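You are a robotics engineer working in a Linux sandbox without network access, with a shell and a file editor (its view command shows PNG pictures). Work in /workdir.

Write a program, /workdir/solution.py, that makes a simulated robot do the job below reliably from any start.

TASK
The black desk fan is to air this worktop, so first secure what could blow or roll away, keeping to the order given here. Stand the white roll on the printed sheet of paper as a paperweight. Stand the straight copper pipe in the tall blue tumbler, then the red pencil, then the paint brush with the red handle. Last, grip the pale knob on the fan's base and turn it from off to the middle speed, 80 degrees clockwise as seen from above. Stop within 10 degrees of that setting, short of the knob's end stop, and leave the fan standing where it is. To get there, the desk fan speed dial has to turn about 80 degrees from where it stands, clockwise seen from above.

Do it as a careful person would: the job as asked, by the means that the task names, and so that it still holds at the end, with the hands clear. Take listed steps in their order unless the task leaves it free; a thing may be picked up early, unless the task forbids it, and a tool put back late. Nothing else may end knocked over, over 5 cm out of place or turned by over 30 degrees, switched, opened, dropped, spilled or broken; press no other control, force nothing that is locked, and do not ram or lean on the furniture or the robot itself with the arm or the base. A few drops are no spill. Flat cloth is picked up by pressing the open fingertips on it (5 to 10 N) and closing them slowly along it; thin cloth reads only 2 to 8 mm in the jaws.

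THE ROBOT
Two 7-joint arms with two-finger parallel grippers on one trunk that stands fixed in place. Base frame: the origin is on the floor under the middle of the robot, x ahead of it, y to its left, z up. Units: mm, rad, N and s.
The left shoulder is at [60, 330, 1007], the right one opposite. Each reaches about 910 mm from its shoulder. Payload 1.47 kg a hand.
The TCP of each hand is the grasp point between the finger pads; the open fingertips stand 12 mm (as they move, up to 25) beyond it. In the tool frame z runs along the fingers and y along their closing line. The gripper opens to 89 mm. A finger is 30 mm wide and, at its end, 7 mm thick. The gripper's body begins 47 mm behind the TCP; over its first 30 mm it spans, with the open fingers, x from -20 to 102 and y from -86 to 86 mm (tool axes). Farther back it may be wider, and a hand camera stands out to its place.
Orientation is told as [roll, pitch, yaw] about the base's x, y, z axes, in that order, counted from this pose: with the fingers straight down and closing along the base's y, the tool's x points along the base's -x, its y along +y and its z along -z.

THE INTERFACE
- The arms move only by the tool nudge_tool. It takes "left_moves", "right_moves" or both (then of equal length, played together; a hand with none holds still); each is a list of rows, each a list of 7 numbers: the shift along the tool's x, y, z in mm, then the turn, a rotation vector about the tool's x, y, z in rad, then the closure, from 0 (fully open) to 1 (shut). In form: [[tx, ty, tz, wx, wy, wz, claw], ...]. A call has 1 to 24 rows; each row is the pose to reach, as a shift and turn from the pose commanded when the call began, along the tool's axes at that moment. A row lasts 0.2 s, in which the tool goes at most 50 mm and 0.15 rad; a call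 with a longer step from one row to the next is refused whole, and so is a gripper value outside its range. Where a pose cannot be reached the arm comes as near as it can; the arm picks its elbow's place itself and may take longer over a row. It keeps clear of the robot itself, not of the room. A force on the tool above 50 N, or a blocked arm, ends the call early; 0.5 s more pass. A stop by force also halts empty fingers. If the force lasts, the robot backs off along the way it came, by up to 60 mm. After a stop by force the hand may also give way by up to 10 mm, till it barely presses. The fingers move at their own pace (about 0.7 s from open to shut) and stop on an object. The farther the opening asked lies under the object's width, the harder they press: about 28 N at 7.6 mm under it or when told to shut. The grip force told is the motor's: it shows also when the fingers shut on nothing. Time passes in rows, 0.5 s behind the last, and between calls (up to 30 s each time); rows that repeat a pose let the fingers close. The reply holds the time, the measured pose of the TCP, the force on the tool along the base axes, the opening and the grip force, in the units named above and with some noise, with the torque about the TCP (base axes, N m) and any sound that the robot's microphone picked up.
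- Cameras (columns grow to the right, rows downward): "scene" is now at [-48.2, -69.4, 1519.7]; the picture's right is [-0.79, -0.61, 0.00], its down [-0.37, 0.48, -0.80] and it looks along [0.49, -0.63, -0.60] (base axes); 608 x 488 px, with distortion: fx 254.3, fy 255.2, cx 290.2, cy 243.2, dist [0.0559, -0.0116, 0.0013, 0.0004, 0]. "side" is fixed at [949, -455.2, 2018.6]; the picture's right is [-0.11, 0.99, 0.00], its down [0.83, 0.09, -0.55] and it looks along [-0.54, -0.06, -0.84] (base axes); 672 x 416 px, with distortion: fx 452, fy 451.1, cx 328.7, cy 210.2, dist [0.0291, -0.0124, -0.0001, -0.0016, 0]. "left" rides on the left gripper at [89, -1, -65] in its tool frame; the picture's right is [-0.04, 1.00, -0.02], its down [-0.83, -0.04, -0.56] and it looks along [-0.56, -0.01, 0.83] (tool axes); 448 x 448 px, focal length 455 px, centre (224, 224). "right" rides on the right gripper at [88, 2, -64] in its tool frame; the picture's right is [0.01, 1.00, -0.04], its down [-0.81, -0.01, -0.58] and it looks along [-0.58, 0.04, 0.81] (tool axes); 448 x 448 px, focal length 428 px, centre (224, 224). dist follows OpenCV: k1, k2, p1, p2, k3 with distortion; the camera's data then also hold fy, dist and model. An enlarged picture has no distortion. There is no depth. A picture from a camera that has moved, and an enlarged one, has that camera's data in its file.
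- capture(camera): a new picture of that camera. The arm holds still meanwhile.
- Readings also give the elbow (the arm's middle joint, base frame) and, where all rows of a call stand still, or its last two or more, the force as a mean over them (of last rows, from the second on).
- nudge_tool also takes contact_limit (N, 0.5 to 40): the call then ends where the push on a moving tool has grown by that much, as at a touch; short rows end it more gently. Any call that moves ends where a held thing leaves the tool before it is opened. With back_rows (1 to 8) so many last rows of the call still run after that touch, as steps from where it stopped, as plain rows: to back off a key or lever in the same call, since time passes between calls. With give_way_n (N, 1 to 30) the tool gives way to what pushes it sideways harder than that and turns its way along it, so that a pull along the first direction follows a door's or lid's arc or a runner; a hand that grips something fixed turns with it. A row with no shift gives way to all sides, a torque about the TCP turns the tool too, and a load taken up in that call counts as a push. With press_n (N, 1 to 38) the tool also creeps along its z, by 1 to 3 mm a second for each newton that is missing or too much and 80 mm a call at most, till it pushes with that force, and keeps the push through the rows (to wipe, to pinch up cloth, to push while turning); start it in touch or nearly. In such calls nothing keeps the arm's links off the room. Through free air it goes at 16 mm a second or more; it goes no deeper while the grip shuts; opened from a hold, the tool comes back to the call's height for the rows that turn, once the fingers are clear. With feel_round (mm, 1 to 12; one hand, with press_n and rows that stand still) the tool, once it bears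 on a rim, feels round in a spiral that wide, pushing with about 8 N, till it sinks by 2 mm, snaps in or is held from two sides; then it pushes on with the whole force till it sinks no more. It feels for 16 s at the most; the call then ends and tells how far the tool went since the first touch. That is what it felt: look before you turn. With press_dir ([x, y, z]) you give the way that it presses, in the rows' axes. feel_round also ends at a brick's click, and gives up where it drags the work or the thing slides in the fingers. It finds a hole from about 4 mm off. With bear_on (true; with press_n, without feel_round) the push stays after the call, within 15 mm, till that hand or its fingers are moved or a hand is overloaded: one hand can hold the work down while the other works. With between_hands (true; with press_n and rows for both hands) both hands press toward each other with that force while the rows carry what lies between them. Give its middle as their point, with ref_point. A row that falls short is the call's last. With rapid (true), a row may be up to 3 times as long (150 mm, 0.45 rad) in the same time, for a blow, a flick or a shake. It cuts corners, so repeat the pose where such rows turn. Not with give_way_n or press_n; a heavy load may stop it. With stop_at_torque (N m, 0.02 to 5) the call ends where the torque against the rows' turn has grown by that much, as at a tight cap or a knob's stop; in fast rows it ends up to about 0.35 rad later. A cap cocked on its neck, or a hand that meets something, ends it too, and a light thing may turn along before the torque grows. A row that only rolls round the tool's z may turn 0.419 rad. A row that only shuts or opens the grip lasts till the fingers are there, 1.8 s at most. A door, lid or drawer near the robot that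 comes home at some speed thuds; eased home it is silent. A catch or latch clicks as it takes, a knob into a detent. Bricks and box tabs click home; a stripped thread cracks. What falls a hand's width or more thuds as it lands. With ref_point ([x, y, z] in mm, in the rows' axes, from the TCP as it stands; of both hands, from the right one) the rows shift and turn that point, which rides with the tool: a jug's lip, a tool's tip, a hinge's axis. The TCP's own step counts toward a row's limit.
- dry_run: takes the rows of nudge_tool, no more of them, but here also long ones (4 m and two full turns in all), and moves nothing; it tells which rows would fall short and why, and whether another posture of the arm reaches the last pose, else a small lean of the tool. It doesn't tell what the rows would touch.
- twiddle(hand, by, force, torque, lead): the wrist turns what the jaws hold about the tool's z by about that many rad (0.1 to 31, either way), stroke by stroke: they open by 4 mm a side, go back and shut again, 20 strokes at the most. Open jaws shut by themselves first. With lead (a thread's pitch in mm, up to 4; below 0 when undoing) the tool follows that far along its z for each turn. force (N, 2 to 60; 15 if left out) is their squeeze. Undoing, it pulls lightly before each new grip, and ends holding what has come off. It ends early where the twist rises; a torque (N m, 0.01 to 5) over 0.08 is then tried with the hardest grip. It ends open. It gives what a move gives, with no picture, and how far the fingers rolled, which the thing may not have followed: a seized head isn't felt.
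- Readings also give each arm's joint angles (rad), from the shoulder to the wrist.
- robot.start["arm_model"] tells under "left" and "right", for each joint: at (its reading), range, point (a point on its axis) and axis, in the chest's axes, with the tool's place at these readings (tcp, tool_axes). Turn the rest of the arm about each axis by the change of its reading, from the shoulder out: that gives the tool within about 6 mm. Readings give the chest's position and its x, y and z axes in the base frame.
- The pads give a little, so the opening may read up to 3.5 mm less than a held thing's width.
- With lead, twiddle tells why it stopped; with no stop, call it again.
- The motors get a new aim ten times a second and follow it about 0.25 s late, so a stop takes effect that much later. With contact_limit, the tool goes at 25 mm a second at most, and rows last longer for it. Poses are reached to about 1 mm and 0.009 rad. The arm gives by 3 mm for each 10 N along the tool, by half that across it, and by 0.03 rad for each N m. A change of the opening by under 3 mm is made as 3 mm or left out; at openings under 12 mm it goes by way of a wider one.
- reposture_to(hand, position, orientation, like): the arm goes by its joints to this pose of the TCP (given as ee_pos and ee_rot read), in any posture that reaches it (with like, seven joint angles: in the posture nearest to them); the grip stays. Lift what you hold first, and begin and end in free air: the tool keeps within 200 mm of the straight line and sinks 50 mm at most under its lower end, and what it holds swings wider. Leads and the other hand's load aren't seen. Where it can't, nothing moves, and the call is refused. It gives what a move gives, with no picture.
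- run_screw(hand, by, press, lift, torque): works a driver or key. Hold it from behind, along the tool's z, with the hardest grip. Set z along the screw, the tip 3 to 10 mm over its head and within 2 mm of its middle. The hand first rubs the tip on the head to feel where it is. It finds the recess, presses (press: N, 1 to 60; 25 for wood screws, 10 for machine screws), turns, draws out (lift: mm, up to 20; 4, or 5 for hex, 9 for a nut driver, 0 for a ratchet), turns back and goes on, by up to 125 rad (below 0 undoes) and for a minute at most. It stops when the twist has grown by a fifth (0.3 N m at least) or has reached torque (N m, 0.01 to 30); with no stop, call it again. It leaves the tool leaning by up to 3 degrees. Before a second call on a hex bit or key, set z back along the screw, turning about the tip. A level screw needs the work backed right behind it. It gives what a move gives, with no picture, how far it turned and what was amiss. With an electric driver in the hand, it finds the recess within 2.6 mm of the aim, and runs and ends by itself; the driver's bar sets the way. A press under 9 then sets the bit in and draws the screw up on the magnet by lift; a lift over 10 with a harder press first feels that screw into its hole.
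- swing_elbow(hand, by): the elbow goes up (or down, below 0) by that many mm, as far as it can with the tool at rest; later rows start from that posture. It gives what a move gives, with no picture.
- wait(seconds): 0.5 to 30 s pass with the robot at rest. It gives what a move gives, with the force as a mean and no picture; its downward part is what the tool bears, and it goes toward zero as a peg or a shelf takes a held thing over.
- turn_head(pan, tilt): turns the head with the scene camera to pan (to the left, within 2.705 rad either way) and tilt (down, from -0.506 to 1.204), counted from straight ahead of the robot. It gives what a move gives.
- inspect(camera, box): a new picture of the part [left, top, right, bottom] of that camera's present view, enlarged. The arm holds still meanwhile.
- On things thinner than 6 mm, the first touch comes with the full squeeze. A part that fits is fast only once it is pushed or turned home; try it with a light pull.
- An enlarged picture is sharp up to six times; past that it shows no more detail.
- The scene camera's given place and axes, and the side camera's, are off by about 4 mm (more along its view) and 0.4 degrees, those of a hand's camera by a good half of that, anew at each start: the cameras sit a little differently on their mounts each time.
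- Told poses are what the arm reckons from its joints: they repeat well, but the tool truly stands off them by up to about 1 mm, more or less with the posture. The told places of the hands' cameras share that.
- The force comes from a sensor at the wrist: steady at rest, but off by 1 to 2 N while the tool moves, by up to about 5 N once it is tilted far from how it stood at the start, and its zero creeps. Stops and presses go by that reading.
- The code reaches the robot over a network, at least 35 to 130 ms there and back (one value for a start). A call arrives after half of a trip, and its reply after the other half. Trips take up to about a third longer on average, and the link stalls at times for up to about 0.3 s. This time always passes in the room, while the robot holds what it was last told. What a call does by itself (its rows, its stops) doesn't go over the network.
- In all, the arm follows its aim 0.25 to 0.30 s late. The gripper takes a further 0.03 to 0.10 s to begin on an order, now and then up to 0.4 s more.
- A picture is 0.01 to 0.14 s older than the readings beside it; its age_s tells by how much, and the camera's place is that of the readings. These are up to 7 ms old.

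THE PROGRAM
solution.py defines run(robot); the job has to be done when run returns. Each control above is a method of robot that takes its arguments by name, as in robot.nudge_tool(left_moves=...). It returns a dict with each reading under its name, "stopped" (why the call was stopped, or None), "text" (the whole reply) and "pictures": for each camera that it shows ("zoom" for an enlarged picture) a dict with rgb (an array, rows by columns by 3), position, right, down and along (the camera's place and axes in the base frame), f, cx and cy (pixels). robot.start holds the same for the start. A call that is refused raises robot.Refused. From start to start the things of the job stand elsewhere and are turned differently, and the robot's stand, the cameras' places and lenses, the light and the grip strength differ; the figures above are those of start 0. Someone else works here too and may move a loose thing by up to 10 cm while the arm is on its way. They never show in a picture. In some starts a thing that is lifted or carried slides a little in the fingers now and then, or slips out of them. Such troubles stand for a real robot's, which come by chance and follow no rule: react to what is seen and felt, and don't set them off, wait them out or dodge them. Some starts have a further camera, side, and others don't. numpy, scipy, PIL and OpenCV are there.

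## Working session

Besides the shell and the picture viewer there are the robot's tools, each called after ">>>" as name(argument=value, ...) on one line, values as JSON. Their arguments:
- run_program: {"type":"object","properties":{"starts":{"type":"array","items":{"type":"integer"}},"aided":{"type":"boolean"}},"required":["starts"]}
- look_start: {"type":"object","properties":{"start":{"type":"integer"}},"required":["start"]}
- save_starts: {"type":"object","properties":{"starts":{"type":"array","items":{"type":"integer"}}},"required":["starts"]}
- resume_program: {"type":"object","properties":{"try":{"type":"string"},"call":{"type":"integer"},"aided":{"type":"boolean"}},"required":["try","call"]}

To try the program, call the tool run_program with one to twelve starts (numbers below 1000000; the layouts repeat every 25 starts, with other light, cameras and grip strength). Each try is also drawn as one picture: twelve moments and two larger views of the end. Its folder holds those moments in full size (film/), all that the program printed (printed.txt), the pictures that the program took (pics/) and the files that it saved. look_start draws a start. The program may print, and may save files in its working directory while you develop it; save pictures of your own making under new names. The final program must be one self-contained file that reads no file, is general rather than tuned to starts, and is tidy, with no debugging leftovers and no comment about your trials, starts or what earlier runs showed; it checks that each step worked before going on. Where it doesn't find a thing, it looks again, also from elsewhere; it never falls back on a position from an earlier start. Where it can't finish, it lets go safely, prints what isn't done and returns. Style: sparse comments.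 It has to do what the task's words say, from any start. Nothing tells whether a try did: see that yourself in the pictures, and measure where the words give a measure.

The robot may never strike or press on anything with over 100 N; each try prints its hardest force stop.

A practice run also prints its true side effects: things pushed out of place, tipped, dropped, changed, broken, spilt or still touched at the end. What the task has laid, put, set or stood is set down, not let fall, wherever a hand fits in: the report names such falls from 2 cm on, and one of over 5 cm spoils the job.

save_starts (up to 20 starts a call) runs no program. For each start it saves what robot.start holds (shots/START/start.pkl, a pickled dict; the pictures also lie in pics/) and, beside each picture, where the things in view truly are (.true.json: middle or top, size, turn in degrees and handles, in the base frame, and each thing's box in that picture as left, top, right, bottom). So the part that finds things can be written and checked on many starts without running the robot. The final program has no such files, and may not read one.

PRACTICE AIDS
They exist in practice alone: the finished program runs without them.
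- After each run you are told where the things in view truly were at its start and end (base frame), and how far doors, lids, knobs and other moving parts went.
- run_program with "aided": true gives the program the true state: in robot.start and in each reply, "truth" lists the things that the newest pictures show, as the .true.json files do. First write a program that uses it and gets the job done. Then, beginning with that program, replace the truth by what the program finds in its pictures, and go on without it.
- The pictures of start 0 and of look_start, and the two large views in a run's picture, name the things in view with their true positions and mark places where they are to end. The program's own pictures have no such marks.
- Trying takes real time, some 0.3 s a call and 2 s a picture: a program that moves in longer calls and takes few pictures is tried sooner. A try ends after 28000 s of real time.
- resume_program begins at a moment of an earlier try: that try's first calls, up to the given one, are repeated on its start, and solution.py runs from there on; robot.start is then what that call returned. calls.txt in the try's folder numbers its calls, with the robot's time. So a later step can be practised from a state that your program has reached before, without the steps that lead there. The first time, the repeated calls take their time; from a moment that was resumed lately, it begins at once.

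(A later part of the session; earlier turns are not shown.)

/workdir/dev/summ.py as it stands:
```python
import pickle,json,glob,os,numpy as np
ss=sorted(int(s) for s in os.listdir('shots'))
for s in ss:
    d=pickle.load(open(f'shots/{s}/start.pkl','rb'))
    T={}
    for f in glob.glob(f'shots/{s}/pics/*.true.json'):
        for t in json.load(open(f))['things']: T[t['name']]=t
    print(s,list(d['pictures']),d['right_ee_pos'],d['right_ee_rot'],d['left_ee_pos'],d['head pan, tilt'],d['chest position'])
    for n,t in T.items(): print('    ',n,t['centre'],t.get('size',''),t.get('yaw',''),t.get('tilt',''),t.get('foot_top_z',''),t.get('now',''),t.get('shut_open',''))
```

```bash
cd /workdir; python3 dev/summ.py | sed -n 221,330p | grep -v -E "vanes|shaker lid"; python3 - <<'E'
import pickle,numpy as np
from PIL import Image
for k,ss in enumerate([range(1,7),range(7,13),range(13,19),range(19,25)]):
    W=Image.new('RGB',(3*700,2*520))
    W2=Image.new('RGB',(3*700,2*520))
    for i,s in enumerate(ss):
        d=pickle.load(open(f'shots/{s}/start.pkl','rb'))
        W.paste(Image.fromarray(d['pictures']['side']['rgb']),((i%3)*700,(i//3)*520))
        W2.paste(Image.fromarray(d['pictures']['scene']['rgb']),((i%3)*700,(i//3)*520))
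    W.save(f'pics/side_{k}.png');W2.save(f'pics/scene_{k}.png')
E
```

```text
     paint brush [777.0, 251.0, 962.0] [233.0, 54.0, 18.0] -178.0 0 [953.0, 971.0]  
     desk fan speed dial [586.0, -259.0, 1003.0]     0.0 [0.0, 120.0]
     drink shaker [552.0, 508.0, 1041.0] [108.0, 105.0, 176.0] -174.0 0 [953.0, 1129.0]  
24 ['scene', 'right', 'left', 'side'] [315.1, -57.7, 1311.4] [0.0, 0.0, -0.002] [246.0, 557.8, 1311.7] [-0.124, 0.665] [0.0, -0.1, 1007.0]
     masking film roll [772.0, 350.0, 984.0] [74.0, 74.0, 101.0] -109.0 0 [934.0, 1035.0]  
     delivery note [801.0, 2.0, 934.0]      
     copper pipe offcut [651.0, 350.0, 941.0] [124.0, 12.0, 15.0] -15.0 0 [934.0, 949.0]  
     tall tumbler [496.0, 116.0, 1027.0] [77.0, 75.0, 187.0] -169.0 0 [934.0, 1121.0]  
     carpenters pencil [482.0, 216.0, 938.0] [131.0, 13.0, 7.0] -8.0 0 [934.0, 941.0]  
     paint brush [738.0, 207.0, 943.0] [228.0, 53.0, 17.0] 160.0 0 [934.0, 951.0]  
     desk fan speed dial [554.0, -274.0, 983.0]     0.0 [0.0, 120.0]
25 ['scene', 'right', 'left', 'side'] [153.0, -609.3, 1242.3] [0.002, 0.0, 0.002] [319.9, -19.9, 1242.7] [-0.913, 0.487] [0.1, -0.0, 1007.0]
     masking film roll [611.0, -704.0, 925.0] [72.0, 72.0, 97.0] 55.0 0 [876.0, 973.0]  
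     delivery note [476.0, -1012.0, 877.0]      
     copper pipe offcut [508.0, -554.0, 883.0] [117.0, 12.0, 14.0] 60.0 0 [876.0, 890.0]  
     tall tumbler [284.0, -940.0, 964.0] [72.0, 70.0, 176.0] -14.0 0 [876.0, 1052.0]  
     carpenters pencil [385.0, -666.0, 880.0] [123.0, 13.0, 7.0] 172.0 0 [876.0, 883.0]  
     paint brush [629.0, -831.0, 884.0] [215.0, 50.0, 16.0] -39.0 0 [876.0, 893.0]  
     desk fan speed dial [102.0, -1070.0, 922.0]     -0.0 [0.0, 120.0]
26 ['scene', 'right', 'left', 'side'] [327.0, -329.7, 1229.6] [0.0, 0.0, 0.0] [152.4, 608.7, 1311.7] [0.569, 0.571] [0.0, -0.1, 1007.0]
     masking film roll [593.0, 777.0, 983.0] [74.0, 74.0, 99.0] 106.0 0 [933.0, 1033.0]  
     delivery note [783.0, 496.0, 934.0]      
     copper pipe offcut [311.0, 577.0, 941.0] [125.0, 12.0, 15.0] -156.0 0 [933.0, 948.0]  
     tall tumbler [563.0, 253.0, 1027.0] [77.0, 75.0, 187.0] -137.0 0 [933.0, 1120.0]  
     carpenters pencil [450.0, 435.0, 937.0] [131.0, 13.0, 7.0] 83.0 0 [933.0, 940.0]  
     paint brush [609.0, 646.0, 942.0] [228.0, 53.0, 17.0] -136.0 0 [933.0, 951.0]  
     desk fan speed dial [811.0, 71.0, 982.0]     0.0 [0.0, 120.0]
     drink shaker [291.0, 736.0, 1021.0] [108.0, 105.0, 176.0] -138.0 0 [933.0, 1110.0]  
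27 ['scene', 'right', 'left', 'side'] [327.1, -330.0, 1229.6] [0.0, 0.0, 0.0] [192.8, 255.5, 1332.0] [0.456, 0.543] [0.0, -0.1, 1006.9]
     masking film roll [423.0, 774.0, 1000.0] [75.0, 75.0, 102.0] -128.0 0 [950.0, 1051.0]  
     delivery note [734.0, 540.0, 950.0]      
     copper pipe offcut [477.0, 468.0, 957.0] [127.0, 13.0, 15.0] -21.0 0 [950.0, 965.0]  
     tall tumbler [300.0, 536.0, 1045.0] [78.0, 76.0, 190.0] -173.0 0 [950.0, 1140.0]  
     carpenters pencil [573.0, 563.0, 953.0] [133.0, 14.0, 7.0] 38.0 0 [950.0, 957.0]  
     paint brush [534.0, 752.0, 958.0] [233.0, 54.0, 18.0] 36.0 0 [950.0, 967.0]  
     desk fan speed dial [769.0, 140.0, 1000.0]     0.0 [0.0, 120.0]
28 ['scene', 'right', 'left', 'side'] [365.6, -140.6, 1255.9] [0.0, 0.0, 0.0] [285.4, 518.5, 1265.6] [0.031, 0.733] [0.0, 0.0, 1007.0]
     masking film roll [827.0, 254.0, 907.0] [69.0, 69.0, 94.0] 51.0 0 [860.0, 954.0]  
     delivery note [808.0, -92.0, 860.0]      
     copper pipe offcut [570.0, 186.0, 867.0] [115.0, 12.0, 14.0] 5.0 0 [860.0, 874.0]  
     tall tumbler [537.0, 96.0, 946.0] [71.0, 69.0, 173.0] -163.0 0 [860.0, 1033.0]  
     carpenters pencil [488.0, -63.0, 863.0] [121.0, 12.0, 7.0] 150.0 0 [860.0, 867.0]  
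     paint brush [780.0, 118.0, 868.0] [212.0, 49.0, 16.0] -178.0 0 [860.0, 876.0]  
     desk fan speed dial [567.0, -385.0, 905.0]     0.0 [0.0, 120.0]
29 ['scene', 'right', 'left', 'side'] [250.7, -389.1, 1242.4] [0.0, 0.0, -0.002] [345.0, 402.7, 1196.1] [-0.663, 0.534] [-0.0, -0.1, 1007.0]
     masking film roll [871.0, -252.0, 882.0] [65.0, 65.0, 88.0] 5.0 0 [838.0, 926.0]  
     delivery note [875.0, -578.0, 838.0]      
     copper pipe offcut [652.0, -345.0, 844.0] [112.0, 11.0, 13.0] -63.0 0 [838.0, 851.0]  
     tall tumbler [674.0, -633.0, 921.0] [69.0, 67.0, 167.0] 89.0 0 [838.0, 1005.0]  
     carpenters pencil [601.0, -456.0, 841.0] [117.0, 12.0, 7.0] -109.0 0 [838.0, 844.0]  
     paint brush [890.0, -358.0, 845.0] [205.0, 48.0, 15.0] 171.0 0 [838.0, 853.0]  
     desk fan speed dial [602.0, -852.0, 882.0]     0.0 [0.0, 120.0]
30 ['scene', 'right', 'left', 'side'] [319.6, 6.2, 1266.1] [-0.004, -0.002, 0.002] [152.8, 608.8, 1298.0] [0.607, 0.565] [0.1, 0.1, 1007.2]
     masking film roll [710.0, 886.0, 922.0] [69.0, 69.0, 93.0] 78.0 0 [875.0, 968.0]  
     delivery note [766.0, 554.0, 875.0]      
     copper pipe offcut [535.0, 650.0, 882.0] [115.0, 12.0, 14.0] -68.0 0 [875.0, 889.0]  
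     tall tumbler [543.0, 512.0, 962.0] [71.0, 69.0, 173.0] -176.0 0 [875.0, 1048.0]  
     carpenters pencil [442.0, 690.0, 878.0] [121.0, 13.0, 7.0] 129.0 0 [875.0, 882.0]  
     paint brush [728.0, 763.0, 883.0] [212.0, 49.0, 16.0] -175.0 0 [875.0, 891.0]  
     desk fan speed dial [563.0, 217.0, 921.0]     0.0 [0.0, 120.0]
31 ['scene', 'right', 'left', 'side'] [277.3, -370.5, 1298.3] [0.0, 0.0, 0.0] [318.3, -25.4, 1297.5] [-1.021, 0.75] [-0.0, 0.0, 1007.0]
     masking film roll [692.0, -634.0, 970.0] [72.0, 72.0, 97.0] -61.0 0 [922.0, 1019.0]  
     delivery note [447.0, -887.0, 922.0]      
     copper pipe offcut [397.0, -577.0, 929.0] [124.0, 12.0, 15.0] -53.0 0 [922.0, 937.0]  
     tall tumbler [260.0, -686.0, 1015.0] [76.0, 74.0, 185.0] 4.0 0 [922.0, 1107.0]  
     carpenters pencil [428.0, -453.0, 926.0] [130.0, 13.0, 7.0] 7.0 0 [922.0, 929.0]  
     paint brush [604.0, -694.0, 931.0] [227.0, 53.0, 17.0] -43.0 0 [922.0, 939.0]  
     desk fan speed dial [96.0, -872.0, 971.0]     0.0 [0.0, 120.0]
32 ['scene', 'right', 'left', 'side'] [319.9, 2.5, 1191.9] [0.0, 0.0, 0.0] [152.5, 608.8, 1288.5] [0.801, 0.789] [0.1, 0.0, 1007.1]
     masking film roll [746.0, 867.0, 878.0] [63.0, 63.0, 86.0] 150.0 0 [835.0, 920.0]  
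     delivery note [768.0, 580.0, 835.0]      
     copper pipe offcut [460.0, 867.0, 842.0] [111.0, 11.0, 13.0] 100.0 0 [835.0, 848.0]  
     tall tumbler [464.0, 697.0, 918.0] [68.0, 67.0, 166.0] -174.0 0 [835.0, 1001.0]  
     carpenters pencil [526.0, 577.0, 838.0] [116.0, 12.0, 6.0] 1.0 0 [835.0, 841.0]  
     paint brush [740.0, 783.0, 843.0] [203.0, 47.0, 15.0] -180.0 0 [835.0, 850.0]  
     desk fan speed dial [544.0, 266.0, 879.0]     0.0 [0.0, 120.0]
33 ['scene', 'right', 'left', 'side'] [318.2, 34.7, 1267.8] [0.002, 0.0, -0.002] [153.6, 608.8, 1324.2] [0.81, 0.564] [-0.1, 0.0, 1006.9]
     masking film roll [768.0, 848.0, 944.0] [70.0, 70.0, 95.0] -151.0 0 [897.0, 992.0]  
     delivery note [778.0, 519.0, 897.0]      
     copper pipe offcut [674.0, 634.0, 904.0] [120.0, 12.0, 14.0] 11.0 0 [897.0, 911.0]  
     tall tumbler [540.0, 832.0, 987.0] [74.0, 72.0, 180.0] -95.0 0 [897.0, 1077.0]  
     carpenters pencil [477.0, 877.0, 900.0] [126.0, 13.0, 7.0] 87.0 0 [897.0, 904.0]  
     paint brush [740.0, 739.0, 905.0] [220.0, 51.0, 17.0] -176.0 0 [897.0, 913.0]  
     desk fan speed dial [539.0, 193.0, 944.0]     0.0 [0.0, 120.0]
     desk fan [604.0, 220.0, 1096.0] [268.0, 220.0, 399.0] -68.0 0 [897.0, 1296.0]  
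34 ['scene', 'right', 'left', 'side'] [314.5, 57.5, 1203.0] [0.0, 0.0, -0.002] [234.8, 314.0, 1311.8] [0.759, 0.689] [-0.0, -0.1, 1007.0]
     masking film roll [677.0, 874.0, 889.0] [65.0, 65.0, 88.0] -172.0 0 [845.0, 933.0]  
     delivery note [743.0, 532.0, 845.0]      
     copper pipe offcut [531.0, 691.0, 851.0] [111.0, 11.0, 13.0] -166.0 0 [845.0, 858.0]  
     tall tumbler [432.0, 645.0, 928.0] [69.0, 67.0, 167.0] -8.0 0 [845.0, 1012.0]  
     carpenters pencil [490.0, 776.0, 848.0] [117.0, 12.0, 6.0] 166.0 0 [845.0, 851.0]  
     paint brush [699.0, 751.0, 852.0] [204.0, 47.0, 15.0] 149.0 0 [845.0, 860.0]  
     desk fan speed dial [527.0, 199.0, 889.0]     0.0 [0.0, 120.0]
     desk fan [579.0, 238.0, 1030.0] [249.0, 204.0, 370.0] -52.0 0 [845.0, 1215.0]  
50 ['scene', 'right', 'left', 'side'] [152.3, -608.6, 1313.4] [0.0, 0.0, 0.0] [319.5, -31.4, 1242.2] [-1.25, 0.421] [-0.0, -0.1, 1006.9]
     masking film roll [611.0, -704.0, 925.0] [72.0, 72.0, 97.0] 55.0 0 [876.0, 973.0]  
     delivery note [476.0, -1012.0, 877.0]      
     copper pipe offcut [508.0, -554.0, 883.0] [117.0, 12.0, 14.0] 60.0 0 [876.0, 890.0]  
     tall tumbler [284.0, -940.0, 964.0] [72.0, 70.0, 176.0] -14.0 0 [876.0, 1052.0]  
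```

View /workdir/pics/side_0.png

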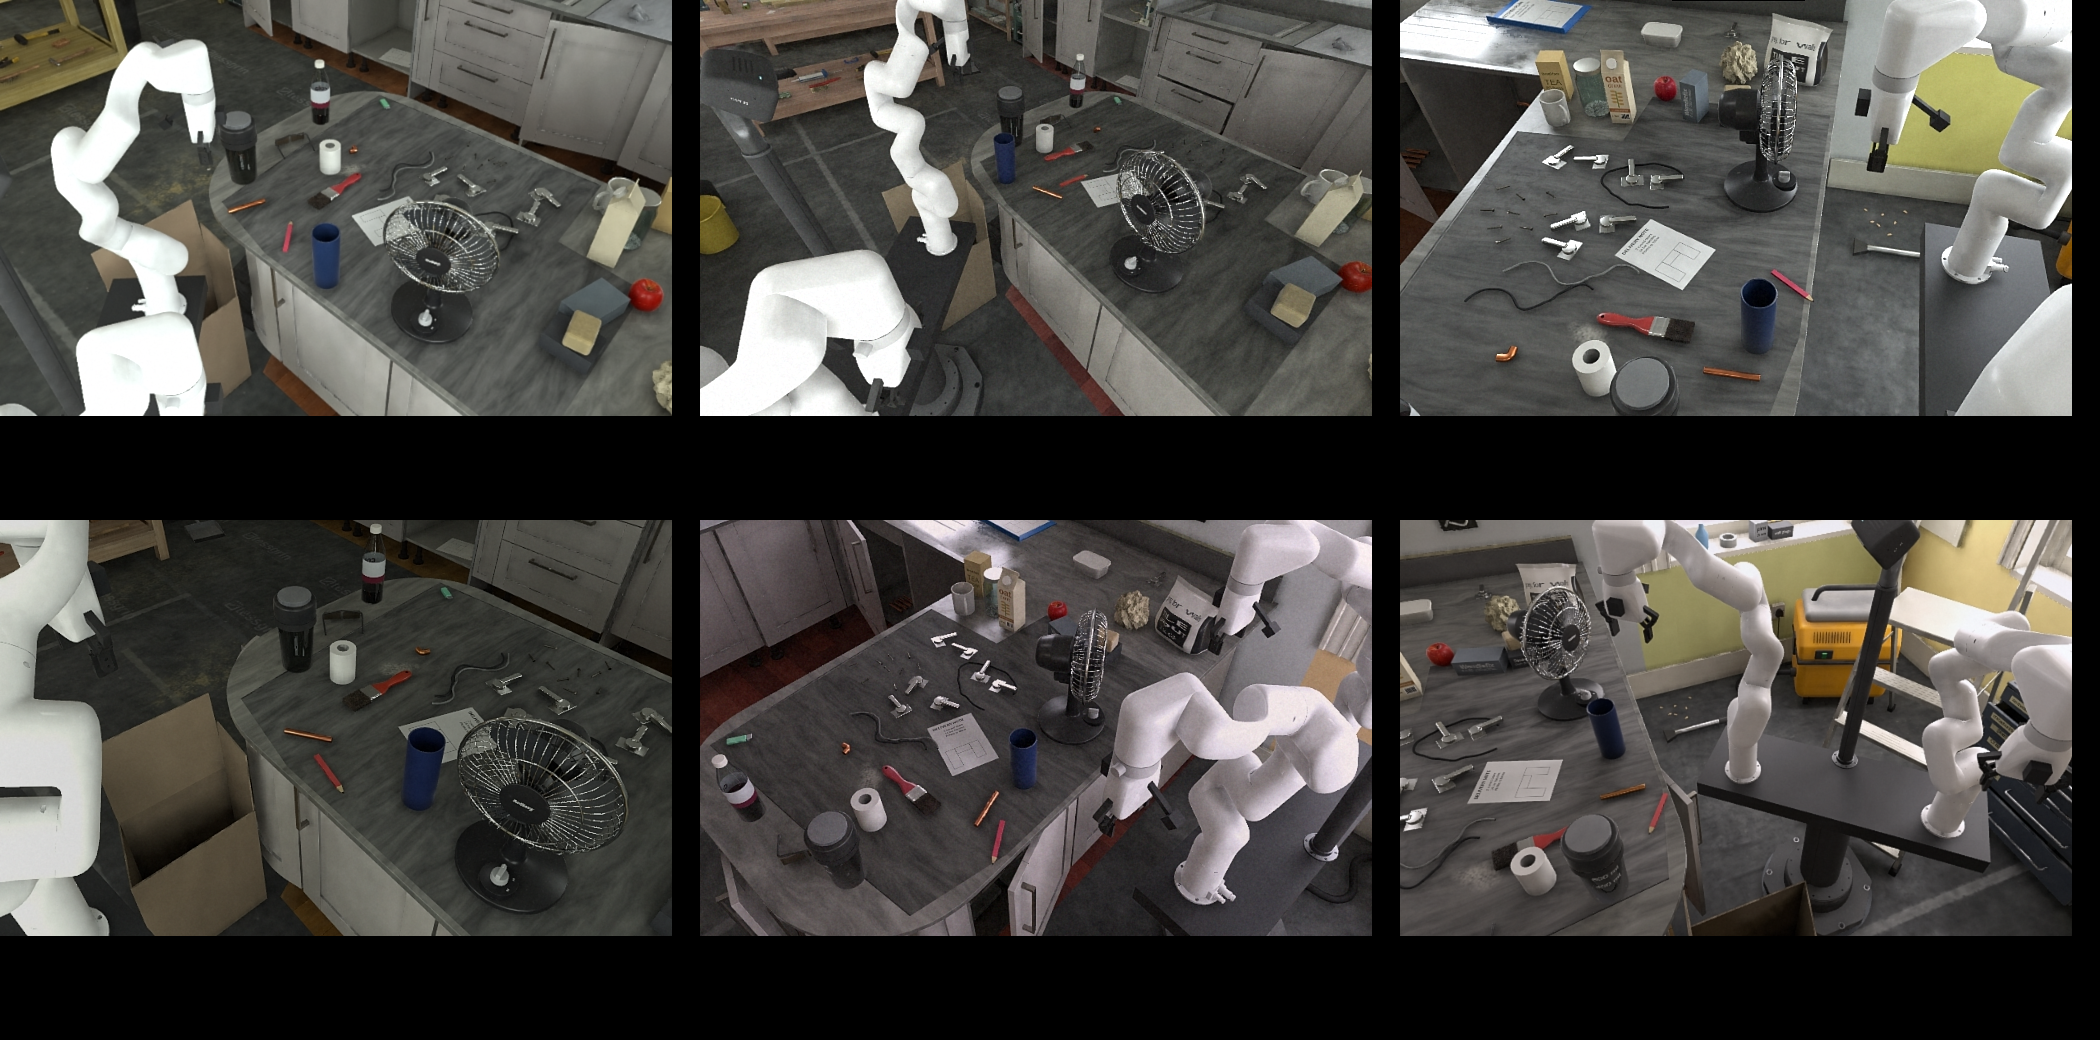

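View /workdir/pics/scene_0.png

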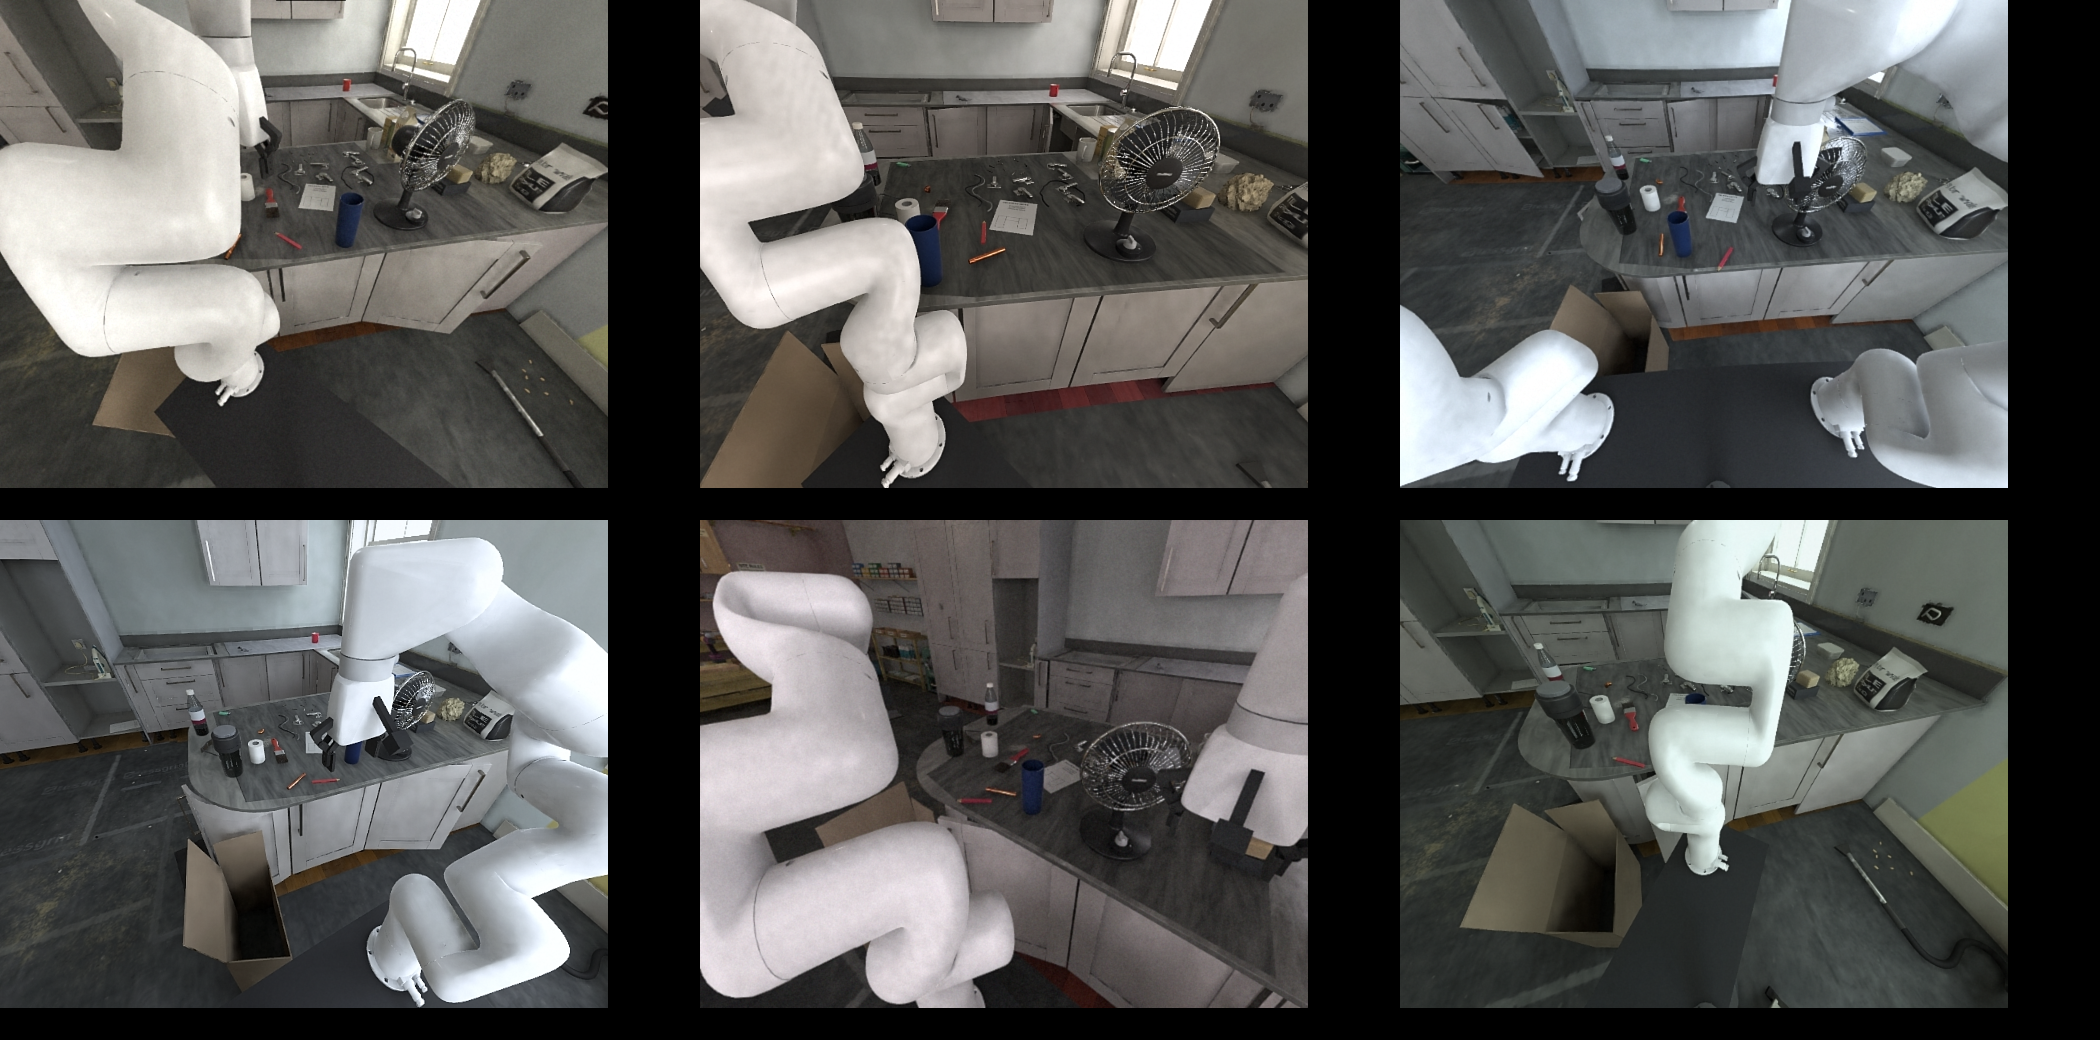

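```bash
cd /workdir; cat > solution.py <<'E'
import numpy as np, time, pickle
def run(robot):
    s=robot.start
    def show(n,r):
        print('==',n,{k:v for k,v in r.items() if k not in('text','pictures','truth','arm_model')}, list(r.get('pictures',{})))
        print(r['text'][:1500])
    r=robot.inspect(camera='side',box=[290,50,460,220]); show('inspect',r)
    print({k:(v if k!='rgb' else v.shape) for k,v in r['pictures']['zoom'].items()})
    r=robot.inspect(camera='side',box=[340,140,420,220])
    r=robot.inspect(camera='side',box=[300,260,430,390])
    r=robot.inspect(camera='side',box=[160,280,300,410])
    r=robot.inspect(camera='side',box=[420,20,580,180])
    t=time.time()
    r=robot.nudge_tool(right_moves=[[0,0,-30,0,0,0,0.85],[0,0,-60,0,0,0,0.85]]); show('nudge',r); print(time.time()-t)
    r=robot.inspect(camera='side',box=[420,0,590,170])
    r=robot.dry_run(right_moves=[[-300,0,0,0,0,0,0],[-800,0,0,0,0,0,0]]); show('dry',r)
    t=time.time()
    r=robot.reposture_to(hand='right',position=[330,-150,1380],orientation=[0,0,1.57]); show('rep',r); print(time.time()-t)
    r=robot.capture(camera='scene'); show('cap',r)
    r=robot.capture(camera='right')
    r=robot.turn_head(pan=0.0,tilt=0.7); show('head',r)
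    r=robot.inspect(camera='scene',box=[170,110,470,290])
    r=robot.inspect(camera='scene',box=[360,180,440,260])
    r=robot.inspect(camera='right',box=[0,0,448,448])
    print({k:(v if k!='rgb' else v.shape) for k,v in r['pictures']['zoom'].items()})
E
```

```text
(no output)
```

>>> run_program(starts=[3], aided=true)

```text
start 3: the program crashed; ended at 2 s after 9 calls; force stops 0; side effects: tape roll lies mostly off the cloth; picture: runs/003_start3/film.png
truly, at the start (base frame, mm): masking film roll middle [827.0, 254.0, 907.0], turned 51.0 degrees; delivery note middle [808.0, -92.0, 860.0], its own corners [[734.0, 6.0, 860.0], [690.0, -129.0, 860.0], [883.0, -191.0, 860.0], [926.0, -55.0, 860.0]], 100% lying open; copper pipe offcut middle [570.0, 186.0, 867.0], turned 5.0 degrees; tall tumbler middle [537.0, 96.0, 946.0], turned -163.0 degrees; carpenters pencil middle [488.0, -63.0, 863.0], turned 150.0 degrees; paint brush middle [780.0, 118.0, 868.0], turned -178.0 degrees; desk fan speed dial middle [567.0, -385.0, 905.0], turned to 0.0 degrees (shut 0.0, open 120.0); desk fan vanes middle [594.0, -381.0, 1115.0], turned to 0.0 degrees (shut 0.0, open 180.0); desk fan middle [634.0, -374.0, 1052.0], turned -81.0 degrees
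truly, at the end (base frame, mm): masking film roll middle [827.0, 254.0, 907.0], turned 51.0 degrees; delivery note middle [808.0, -92.0, 860.0], its own corners [[734.0, 6.0, 860.0], [690.0, -129.0, 860.0], [883.0, -191.0, 860.0], [926.0, -55.0, 860.0]], 100% lying open; copper pipe offcut middle [570.0, 186.0, 867.0], turned 5.0 degrees; tall tumbler middle [537.0, 96.0, 946.0], turned -163.0 degrees; carpenters pencil middle [488.0, -63.0, 863.0], turned 150.0 degrees; paint brush middle [780.0, 118.0, 868.0], turned -178.0 degrees; desk fan speed dial middle [567.0, -385.0, 905.0], turned to 0.0 degrees (shut 0.0, open 120.0); desk fan vanes middle [594.0, -381.0, 1115.0], turned to 0.0 degrees (shut 0.0, open 180.0)
truly, parts that move: desk fan speed dial turns from 0 (shut) to 120 (open) degrees: 0 at the start, 0 to 0 on the way, 0 at the end; desk fan vanes turns from 0 (shut) to 180 (open) degrees: 0 at the start, 0 to 0 on the way, 0 at the end
2, 0.0], 'left_finger_gap': 88.7, 'left_grip_force': 0.1, 'left_joint angles': [-0.857, -0.257, 0.106, 1.234, 0.033, 2.164, 2.407], 'left_elbow': [49.0, 308.0, 1304.0], 'right_ee_pos': [361.9, -149.3, 1284.0], 'right_ee_rot': [0.003, -0.004, 0.0], 'right_force': [0.4, 0.3, -0.5], 'right_moment': [-0.02, 0.04, -0.01], 'right_finger_gap': 13.7, 'right_grip_force': 0.0, 'right_joint angles': [1.168, -0.187, -0.496, 1.251, -0.098, 2.047, -2.506], 'right_elbow': [80.0, -348.0, 1303.0], "right joints allow a turn about the tool's z of": [5.585, -0.524], 'chest position': [-0.0, -0.0, 1006.8], 'chest axes': [[1.0, 0.0, -0.0001], [0.0, 1.0, -0.0001], [0.0001, 0.0001, 1.0]], 'head pan, tilt': [-0.051, 0.822]} []
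t: 1.5
left_ee_pos: [285.3, 518.7, 1312.1]
left_ee_rot: [0.0, 0.0, 0.0]
left_force: [0.2, 0.1, 0.1]
left_moment: [-0.01, 0.02, 0.0]
left_finger_gap: 88.7
left_grip_force: 0.1
left_joint angles: [-0.857, -0.257, 0.106, 1.234, 0.033, 2.164, 2.407]
left_elbow: [49.0, 308.0, 1304.0]
right_ee_pos: [361.9, -149.3, 1284.0]
right_ee_rot: [0.003, -0.004, 0.0]
right_force: [0.4, 0.3, -0.5]
right_moment: [-0.02, 0.04, -0.01]
right_finger_gap: 13.7
right_grip_force: 0.0
right_joint angles: [1.168, -0.187, -0.496, 1.251, -0.098, 2.047, -2.506]
right_elbow: [80.0, -348.0, 1303.0]
right joints allow a turn about the tool's z of: [5.585, -0.524]
chest position: [-0.0, -0.0, 1006.8]
chest axes: [[1.0, 0.0, -0.0001], [0.0, 1.0, -0.0001], [0.0001, 0.0001, 1.0]]
head pan, tilt: [-0.051, 0.822]
1.496762990951538
== dry {'stopped': None, 'right hand would fall short': 'row 1, 2 (row 1: the arm is stretched; short by 179.0 mm and 0.0 rad; no clear posture reaches the last pose from here)'} []
right hand would fall short: row 1, 2 (row 1: the arm is stretched; short by 179.0 mm and 0.0 rad; no clear posture reaches the last pose from here)
Traceback (most recent call last):
  File "solution.py", line 18, in run
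    r=robot.reposture_to(hand='right',position=[330,-150,1380],orientation=[0,0,1.57]); show('rep',r); print(time.time()-t)
Refused: it found no way there; nothing moved
```

```bash
cd /workdir; ls -R runs/003_start3; head -c 2500 runs/003_start3/printed.txt | grep -E "^(==|\{)" | cut -c1-700; cat runs/003_start3/calls.txt; cat > dev/mos.py <<'E'
import sys
from PIL import Image, ImageDraw
out=sys.argv[1]; cols=int(sys.argv[2]); cell=int(sys.argv[3]); fs=sys.argv[4:]
ims=[Image.open(f).convert('RGB') for f in fs]
ims=[im.resize((round(im.width*cell/max(im.size)),round(im.height*cell/max(im.size))),Image.LANCZOS) for im in ims]
h=max(i.height for i in ims); w=max(i.width for i in ims)
W=Image.new('RGB',(cols*w,((len(ims)+cols-1)//cols)*h))
for i,im in enumerate(ims):
    ImageDraw.Draw(im).text((3,3),'/'.join(fs[i].split('/')[-3:]).replace('pics/',''),fill=(255,255,0))
    W.paste(im,((i%cols)*w,(i//cols)*h))
W.save(out)
E
python3 dev/mos.py pics/m.png 3 560 runs/003_start3/pics/*zoom*.png; file runs/003_start3/pics/*zoom*.png
```

```text
runs/003_start3:
calls.txt
film
film.png
pics
printed.txt
solution.py

runs/003_start3/film:
00_0s.png
01_0s.png
02_0s.png
03_0s.png
04_0s.png
05_0s.png
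06_2s.png
07_2s.png
08_2s.png
09_2s.png
10_2s.png
11_2s.png

runs/003_start3/pics:
000_left.json
000_left.png
000_right.json
000_right.png
000_scene.json
000_scene.png
000_side.json
000_side.png
001_zoom.json
001_zoom.png
002_zoom.json
002_zoom.png
003_zoom.json
003_zoom.png
004_zoom.json
004_zoom.png
005_zoom.json
005_zoom.png
007_zoom.json
007_zoom.png
== inspect {'stopped': None, '2.47 times; it has an f, cx and cy of its own': ''} ['zoom']
{'position': array([ 425.9,  707.9, 1898.5]), 'right': array([-0.974 , -0.2267,  0.    ]), 'down': array([-0.1639,  0.7042, -0.6908]), 'along': array([ 0.1566, -0.6728, -0.723 ]), 'f': 1348.4, 'cx': 254.2, 'cy': 406.0, 'age_s': 0.082, 'rgb': (416, 672, 3)}
== nudge {'stopped': None, 't': 1.5, 'left_ee_pos': [285.3, 518.7, 1312.1], 'left_ee_rot': [0.0, 0.0, 0.0], 'left_force': [0.2, 0.1, 0.1], 'left_moment': [-0.01, 0.02, 0.0], 'left_finger_gap': 88.7, 'left_grip_force': 0.1, 'left_joint angles': [-0.857, -0.257, 0.106, 1.234, 0.033, 2.164, 2.407], 'left_elbow': [49.0, 308.0, 1304.0], 'right_ee_pos': [361.9, -149.3, 1284.0], 'right_ee_rot': [0.003, -0.004, 0.0], 'right_force': [0.4, 0.3, -0.5], 'right_moment': [-0.02, 0.04, -0.01], 'right_finger_gap': 13.7, 'right_grip_force': 0.0, 'right_joint angles': [1.168, -0.187, -0.496, 1.251, -0.098, 2.047, -2.506], 'right_elbow': [80.0, -348.0, 1303.0], "right joints allow a turn about the tool's z of"
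== dry {'stopped': None, 'right hand would fall short': 'row 1, 2 (row 1: the arm is stretched; short by 179.0 mm and 0.0 rad; no clear posture reaches the last pose from here)'} []
1 0.1 s inspect
2 0.2 s inspect
3 0.3 s inspect
4 0.4 s inspect
5 0.5 s inspect
6 1.5 s nudge_tool
7 1.6 s inspect
8 1.7 s dry_runbash: file: command not found
```

View /workdir/pics/m.png

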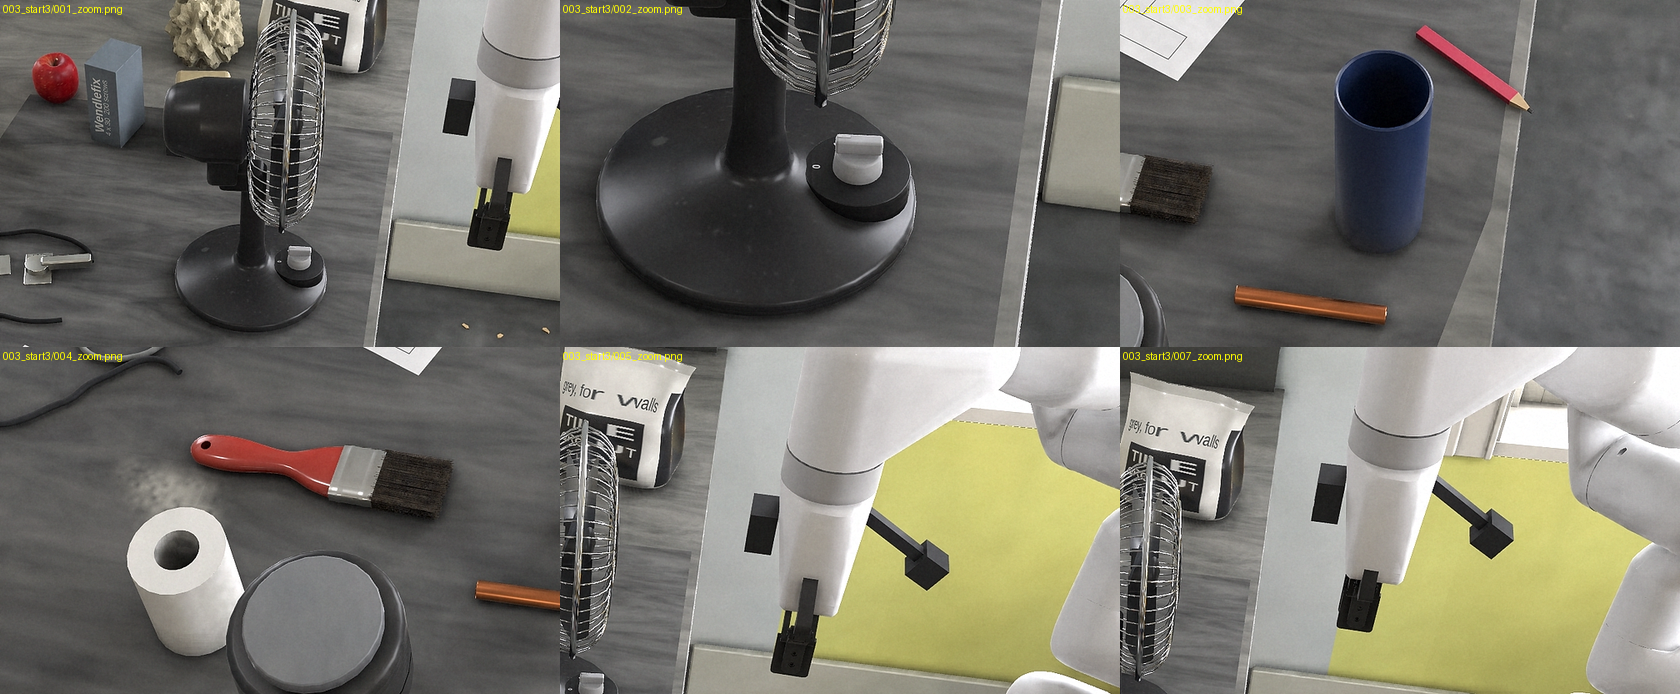

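```bash
cd /workdir
cat > dev/kin.py <<'E'
import numpy as np
import cv2
from scipy.spatial.transform import Rotation

UP = np.array([0.0, 0.0, 1.0])
FINGERS_DOWN = np.diag([-1.0, 1.0, -1.0])


def unit(v):
    v = np.asarray(v, float)
    return v / np.maximum(np.linalg.norm(v, axis=-1, keepdims=True), 1e-12)


def turn(vector):
    return Rotation.from_rotvec(vector).as_matrix()


def turn_vector(matrix):
    return Rotation.from_matrix(matrix).as_rotvec()


def axes_of(rpy):
    return Rotation.from_euler("xyz", rpy).as_matrix() @ FINGERS_DOWN


def rpy_of(axes):
    return Rotation.from_matrix(axes @ FINGERS_DOWN).as_euler("xyz")


def heading(angle):
    return np.array([np.cos(angle), np.sin(angle), 0.0])


def tool_axes(azimuth, tilt, camera_up=False):
    """Fingers lean by tilt from straight down toward azimuth and close on a level line."""
    axes = turn(UP * azimuth) @ turn([0, -tilt, 0]) @ FINGERS_DOWN
    return axes @ np.diag([-1.0, -1.0, 1.0]) if camera_up else axes


class Chain:
    def __init__(self, start, side):
        model = start["arm_model"][side]
        chest, origin = np.array(start["chest axes"]), np.array(start["chest position"])
        self.lo, self.hi = np.array(model["range"]).T
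        self.points = np.array(model["point"]) @ chest + origin
        self.axes = unit(np.array(model["axis"]) @ chest)
        self.tcp = np.array(model["tcp"]) @ chest + origin
        self.tool = turn(turn_vector((np.array(model["tool_axes"]) @ chest).T))
        R, t = self.links(-np.array([model["at"]]))
        self.tcp, self.tool = R[0, 6] @ self.tcp + t[0, 6], R[0, 6] @ self.tool
        self.points = np.einsum("jab,jb->ja", R[0], self.points) + t[0]
        self.axes = np.einsum("jab,jb->ja", R[0], self.axes)
        self.shoulder = self.points[1]

    def links(self, q):
        n = len(q)
        steps = turn((q[:, :, None] * self.axes).reshape(-1, 3)).reshape(n, 7, 3, 3)
        shifts = self.points - np.einsum("njab,jb->nja", steps, self.points)
        R, t = steps.copy(), shifts.copy()
        for j in range(1, 7):
            t[:, j] = t[:, j - 1] + np.einsum("nab,nb->na", R[:, j - 1], shifts[:, j])
            R[:, j] = R[:, j - 1] @ steps[:, j]
        return R, t

    def pose(self, q):
        R, t = self.links(np.atleast_2d(q))
        p, A = R[:, 6] @ self.tcp + t[:, 6], R[:, 6] @ self.tool
        return (p[0], A[0]) if np.ndim(q) == 1 else (p, A)
E
python3 - <<'E'
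import sys,pickle; sys.path.insert(0,'dev')
from kin import *
np.set_printoptions(precision=3,suppress=True)
d=pickle.load(open('shots/3/start.pkl','rb'))
for s in ('left','right'):
    c=Chain(d,s); print(c.points-c.shoulder,c.axes,c.tcp-c.shoulder,c.tool,c.pose(np.array(d[s+'_joint angles']))[0],d[s+'_ee_pos'])
E
cat dev/kin.py > solution.py; cat >> solution.py <<'E'
import pickle
def run(robot):
    np.set_printoptions(precision=3,suppress=True)
    C={s:Chain(robot.start,s) for s in ('left','right')}
    log=[]; st=[robot.start]
    def go(s,q):
        q=np.array(q,float); p,A=C[s].pose(q)
        try:
            r=robot.reposture_to(hand=s,position=p.tolist(),orientation=rpy_of(A).tolist(),like=q.tolist())
            print(s,r['t'],r['stopped'],'dq',np.array(r[s+'_joint angles'])-q,'dp',np.array(r[s+'_ee_pos'])-p); st[0]=r
        except robot.Refused as e: print('refused',s,q,e)
    def pic(c,box=None):
        r=robot.inspect(camera=c,box=box) if box else robot.capture(camera=c)
        log.append((c,{k:v for k,v in st[0].items() if k!='pictures'},list(r['pictures'].values())[0]))
    def zoom(c,p,half):
        r=robot.capture(camera=c)['pictures'][c]; d=p-r['position']; z=d@r['along']
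        u=r['cx']+r['f']*(d@r['right'])/z; v=r['cy']+r['f']*(d@r['down'])/z; h=r['f']*half/z
        H,W=r['rgb'].shape[:2]
        log.append((c,{k:v for k,v in st[0].items() if k!='pictures'},r))
        try: pic(c,[max(0,u-h),max(0,v-h),min(W,u+h),min(H,v+h)])
        except robot.Refused as e: print(e)
    go('left',[-1.2,-0.6,0,1.0,0,1.6,2.0])
    robot.turn_head(pan=-0.3,tilt=0.45)
    for q7 in (-2.0,-0.9,0.65,2.2):
        go('right',[0.75,0.1,0,1.5,0,1.4,q7][:5]+[np.pi-1.4,q7])
        p,A=C['right'].pose(np.array(st[0]['right_joint angles']))
        zoom('scene',p-90*A[:,2],150)
        if q7==0.65:
            st[0]=robot.nudge_tool(right_moves=[[0,0,0,0,0,0,0.85]])
            zoom('scene',p-60*A[:,2],110)
    pickle.dump(log,open('log.pkl','wb'))
E
```

```text
[[   0.      -0.       0.   ]
 [   0.       0.       0.   ]
 [  -0.003   -0.036  292.978]
 [  52.518   -0.036  293.038]
 [ -24.875   -0.01   635.533]
 [ -24.875   -0.01   635.533]
 [-100.849    0.045  732.473]] [[ 0.  0. -1.]
 [-0.  1.  0.]
 [-0.  0. -1.]
 [-0.  1. -0.]
 [-0. -0. -1.]
 [-0.  1.  0.]
 [-0.  0. -1.]] [-100.798    0.11   882.273] [[-1.  0.  0.]
 [-0. -1. -0.]
 [ 0. -0.  1.]] [ 284.817  518.945 1312.651] [285.2, 518.6, 1312.2]
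[[   0.      -0.       0.   ]
 [   0.       0.       0.   ]
 [  -0.031   -0.007  292.989]
 [  52.469   -0.01   292.996]
 [ -25.047   -0.011  635.489]
 [ -25.047   -0.011  635.489]
 [-101.068    0.021  732.536]] [[ 0.  0.  1.]
 [-0.  1.  0.]
 [ 0.  0.  1.]
 [-0.  1.  0.]
 [ 0. -0.  1.]
 [-0.  1.  0.]
 [-0.  0.  1.]] [-101.055    0.087  882.336] [[-1.  0. -0.]
 [-0. -1.  0.]
 [-0.  0.  1.]] [ 361.712 -149.585 1223.751] [362.0, -149.3, 1224.3]
```

>>> run_program(starts=[4], aided=true)

```text
start 4: the program ran to its end; ended at 15 s after 17 calls; force stops 0; side effects: tape roll lies mostly off the cloth; picture: runs/004_start4/film.png
truly, at the start (base frame, mm): masking film roll middle [871.0, -252.0, 882.0], turned 5.0 degrees; delivery note middle [875.0, -578.0, 838.0], its own corners [[818.0, -473.0, 838.0], [756.0, -596.0, 838.0], [931.0, -684.0, 838.0], [993.0, -560.0, 838.0]], 100% lying open; copper pipe offcut middle [652.0, -345.0, 844.0], turned -63.0 degrees; tall tumbler middle [674.0, -633.0, 921.0], turned 89.0 degrees; carpenters pencil middle [601.0, -456.0, 841.0], turned -109.0 degrees; paint brush middle [890.0, -358.0, 845.0], turned 171.0 degrees; desk fan speed dial middle [602.0, -852.0, 882.0], turned to 0.0 degrees (shut 0.0, open 120.0)
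truly, at the end (base frame, mm): masking film roll middle [871.0, -252.0, 882.0], turned 5.0 degrees; delivery note middle [875.0, -578.0, 838.0], its own corners [[818.0, -473.0, 838.0], [756.0, -596.0, 838.0], [931.0, -684.0, 838.0], [993.0, -560.0, 838.0]], 100% lying open; copper pipe offcut middle [652.0, -345.0, 844.0], turned -63.0 degrees; tall tumbler middle [674.0, -633.0, 921.0], turned 89.0 degrees; carpenters pencil middle [601.0, -456.0, 841.0], turned -109.0 degrees; paint brush middle [890.0, -358.0, 845.0], turned 171.0 degrees; desk fan speed dial middle [602.0, -852.0, 882.0], turned to 0.0 degrees (shut 0.0, open 120.0)
truly, parts that move: desk fan speed dial turns from 0 (shut) to 120 (open) degrees: 0 at the start, 0 to 0 on the way, 0 at the end
left 1.7 None dq [ 0.01   0.003 -0.002 -0.003 -0.005  0.004  0.002] dp [-0.189  0.285 -0.18 ]
right 5.0 None dq [ 0.091  0.005 -0.099 -0.004  0.01   0.003 -0.004] dp [ 0.079  0.709 -0.448]
right 7.4 None dq [ 0.109 -0.001 -0.117  0.003  0.007 -0.002 -0.006] dp [ 0.123  0.009 -0.155]
right 10.2 None dq [ 0.133 -0.001 -0.145  0.003  0.012 -0.004 -0.009] dp [-0.062 -0.048 -0.049]
right 14.9 None dq [-0.005  0.003  0.005 -0.004 -0.002  0.003  0.004] dp [ 0.181 -0.064  0.362]
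```

```bash
cd /workdir; ls runs/004_start4 runs/004_start4/pics | head -50 | tr '\n' ' '; python3 dev/mos.py pics/m.png 3 608 runs/004_start4/pics/*zoom*.png runs/004_start4/pics/004_scene.png
```

```text
runs/004_start4: calls.txt film film.png log.pkl pics printed.txt solution.py  runs/004_start4/pics: 000_left.json 000_left.png 000_right.json 000_right.png 000_scene.json 000_scene.png 000_side.json 000_side.png 004_scene.json 004_scene.png 005_zoom.json 005_zoom.png 007_scene.json 007_scene.png 008_zoom.json 008_zoom.png 010_scene.json 010_scene.png 011_zoom.json 011_zoom.png 013_scene.json 013_scene.png 014_zoom.json 014_zoom.png 016_scene.json 016_scene.png 017_zoom.json 017_zoom.png 
```

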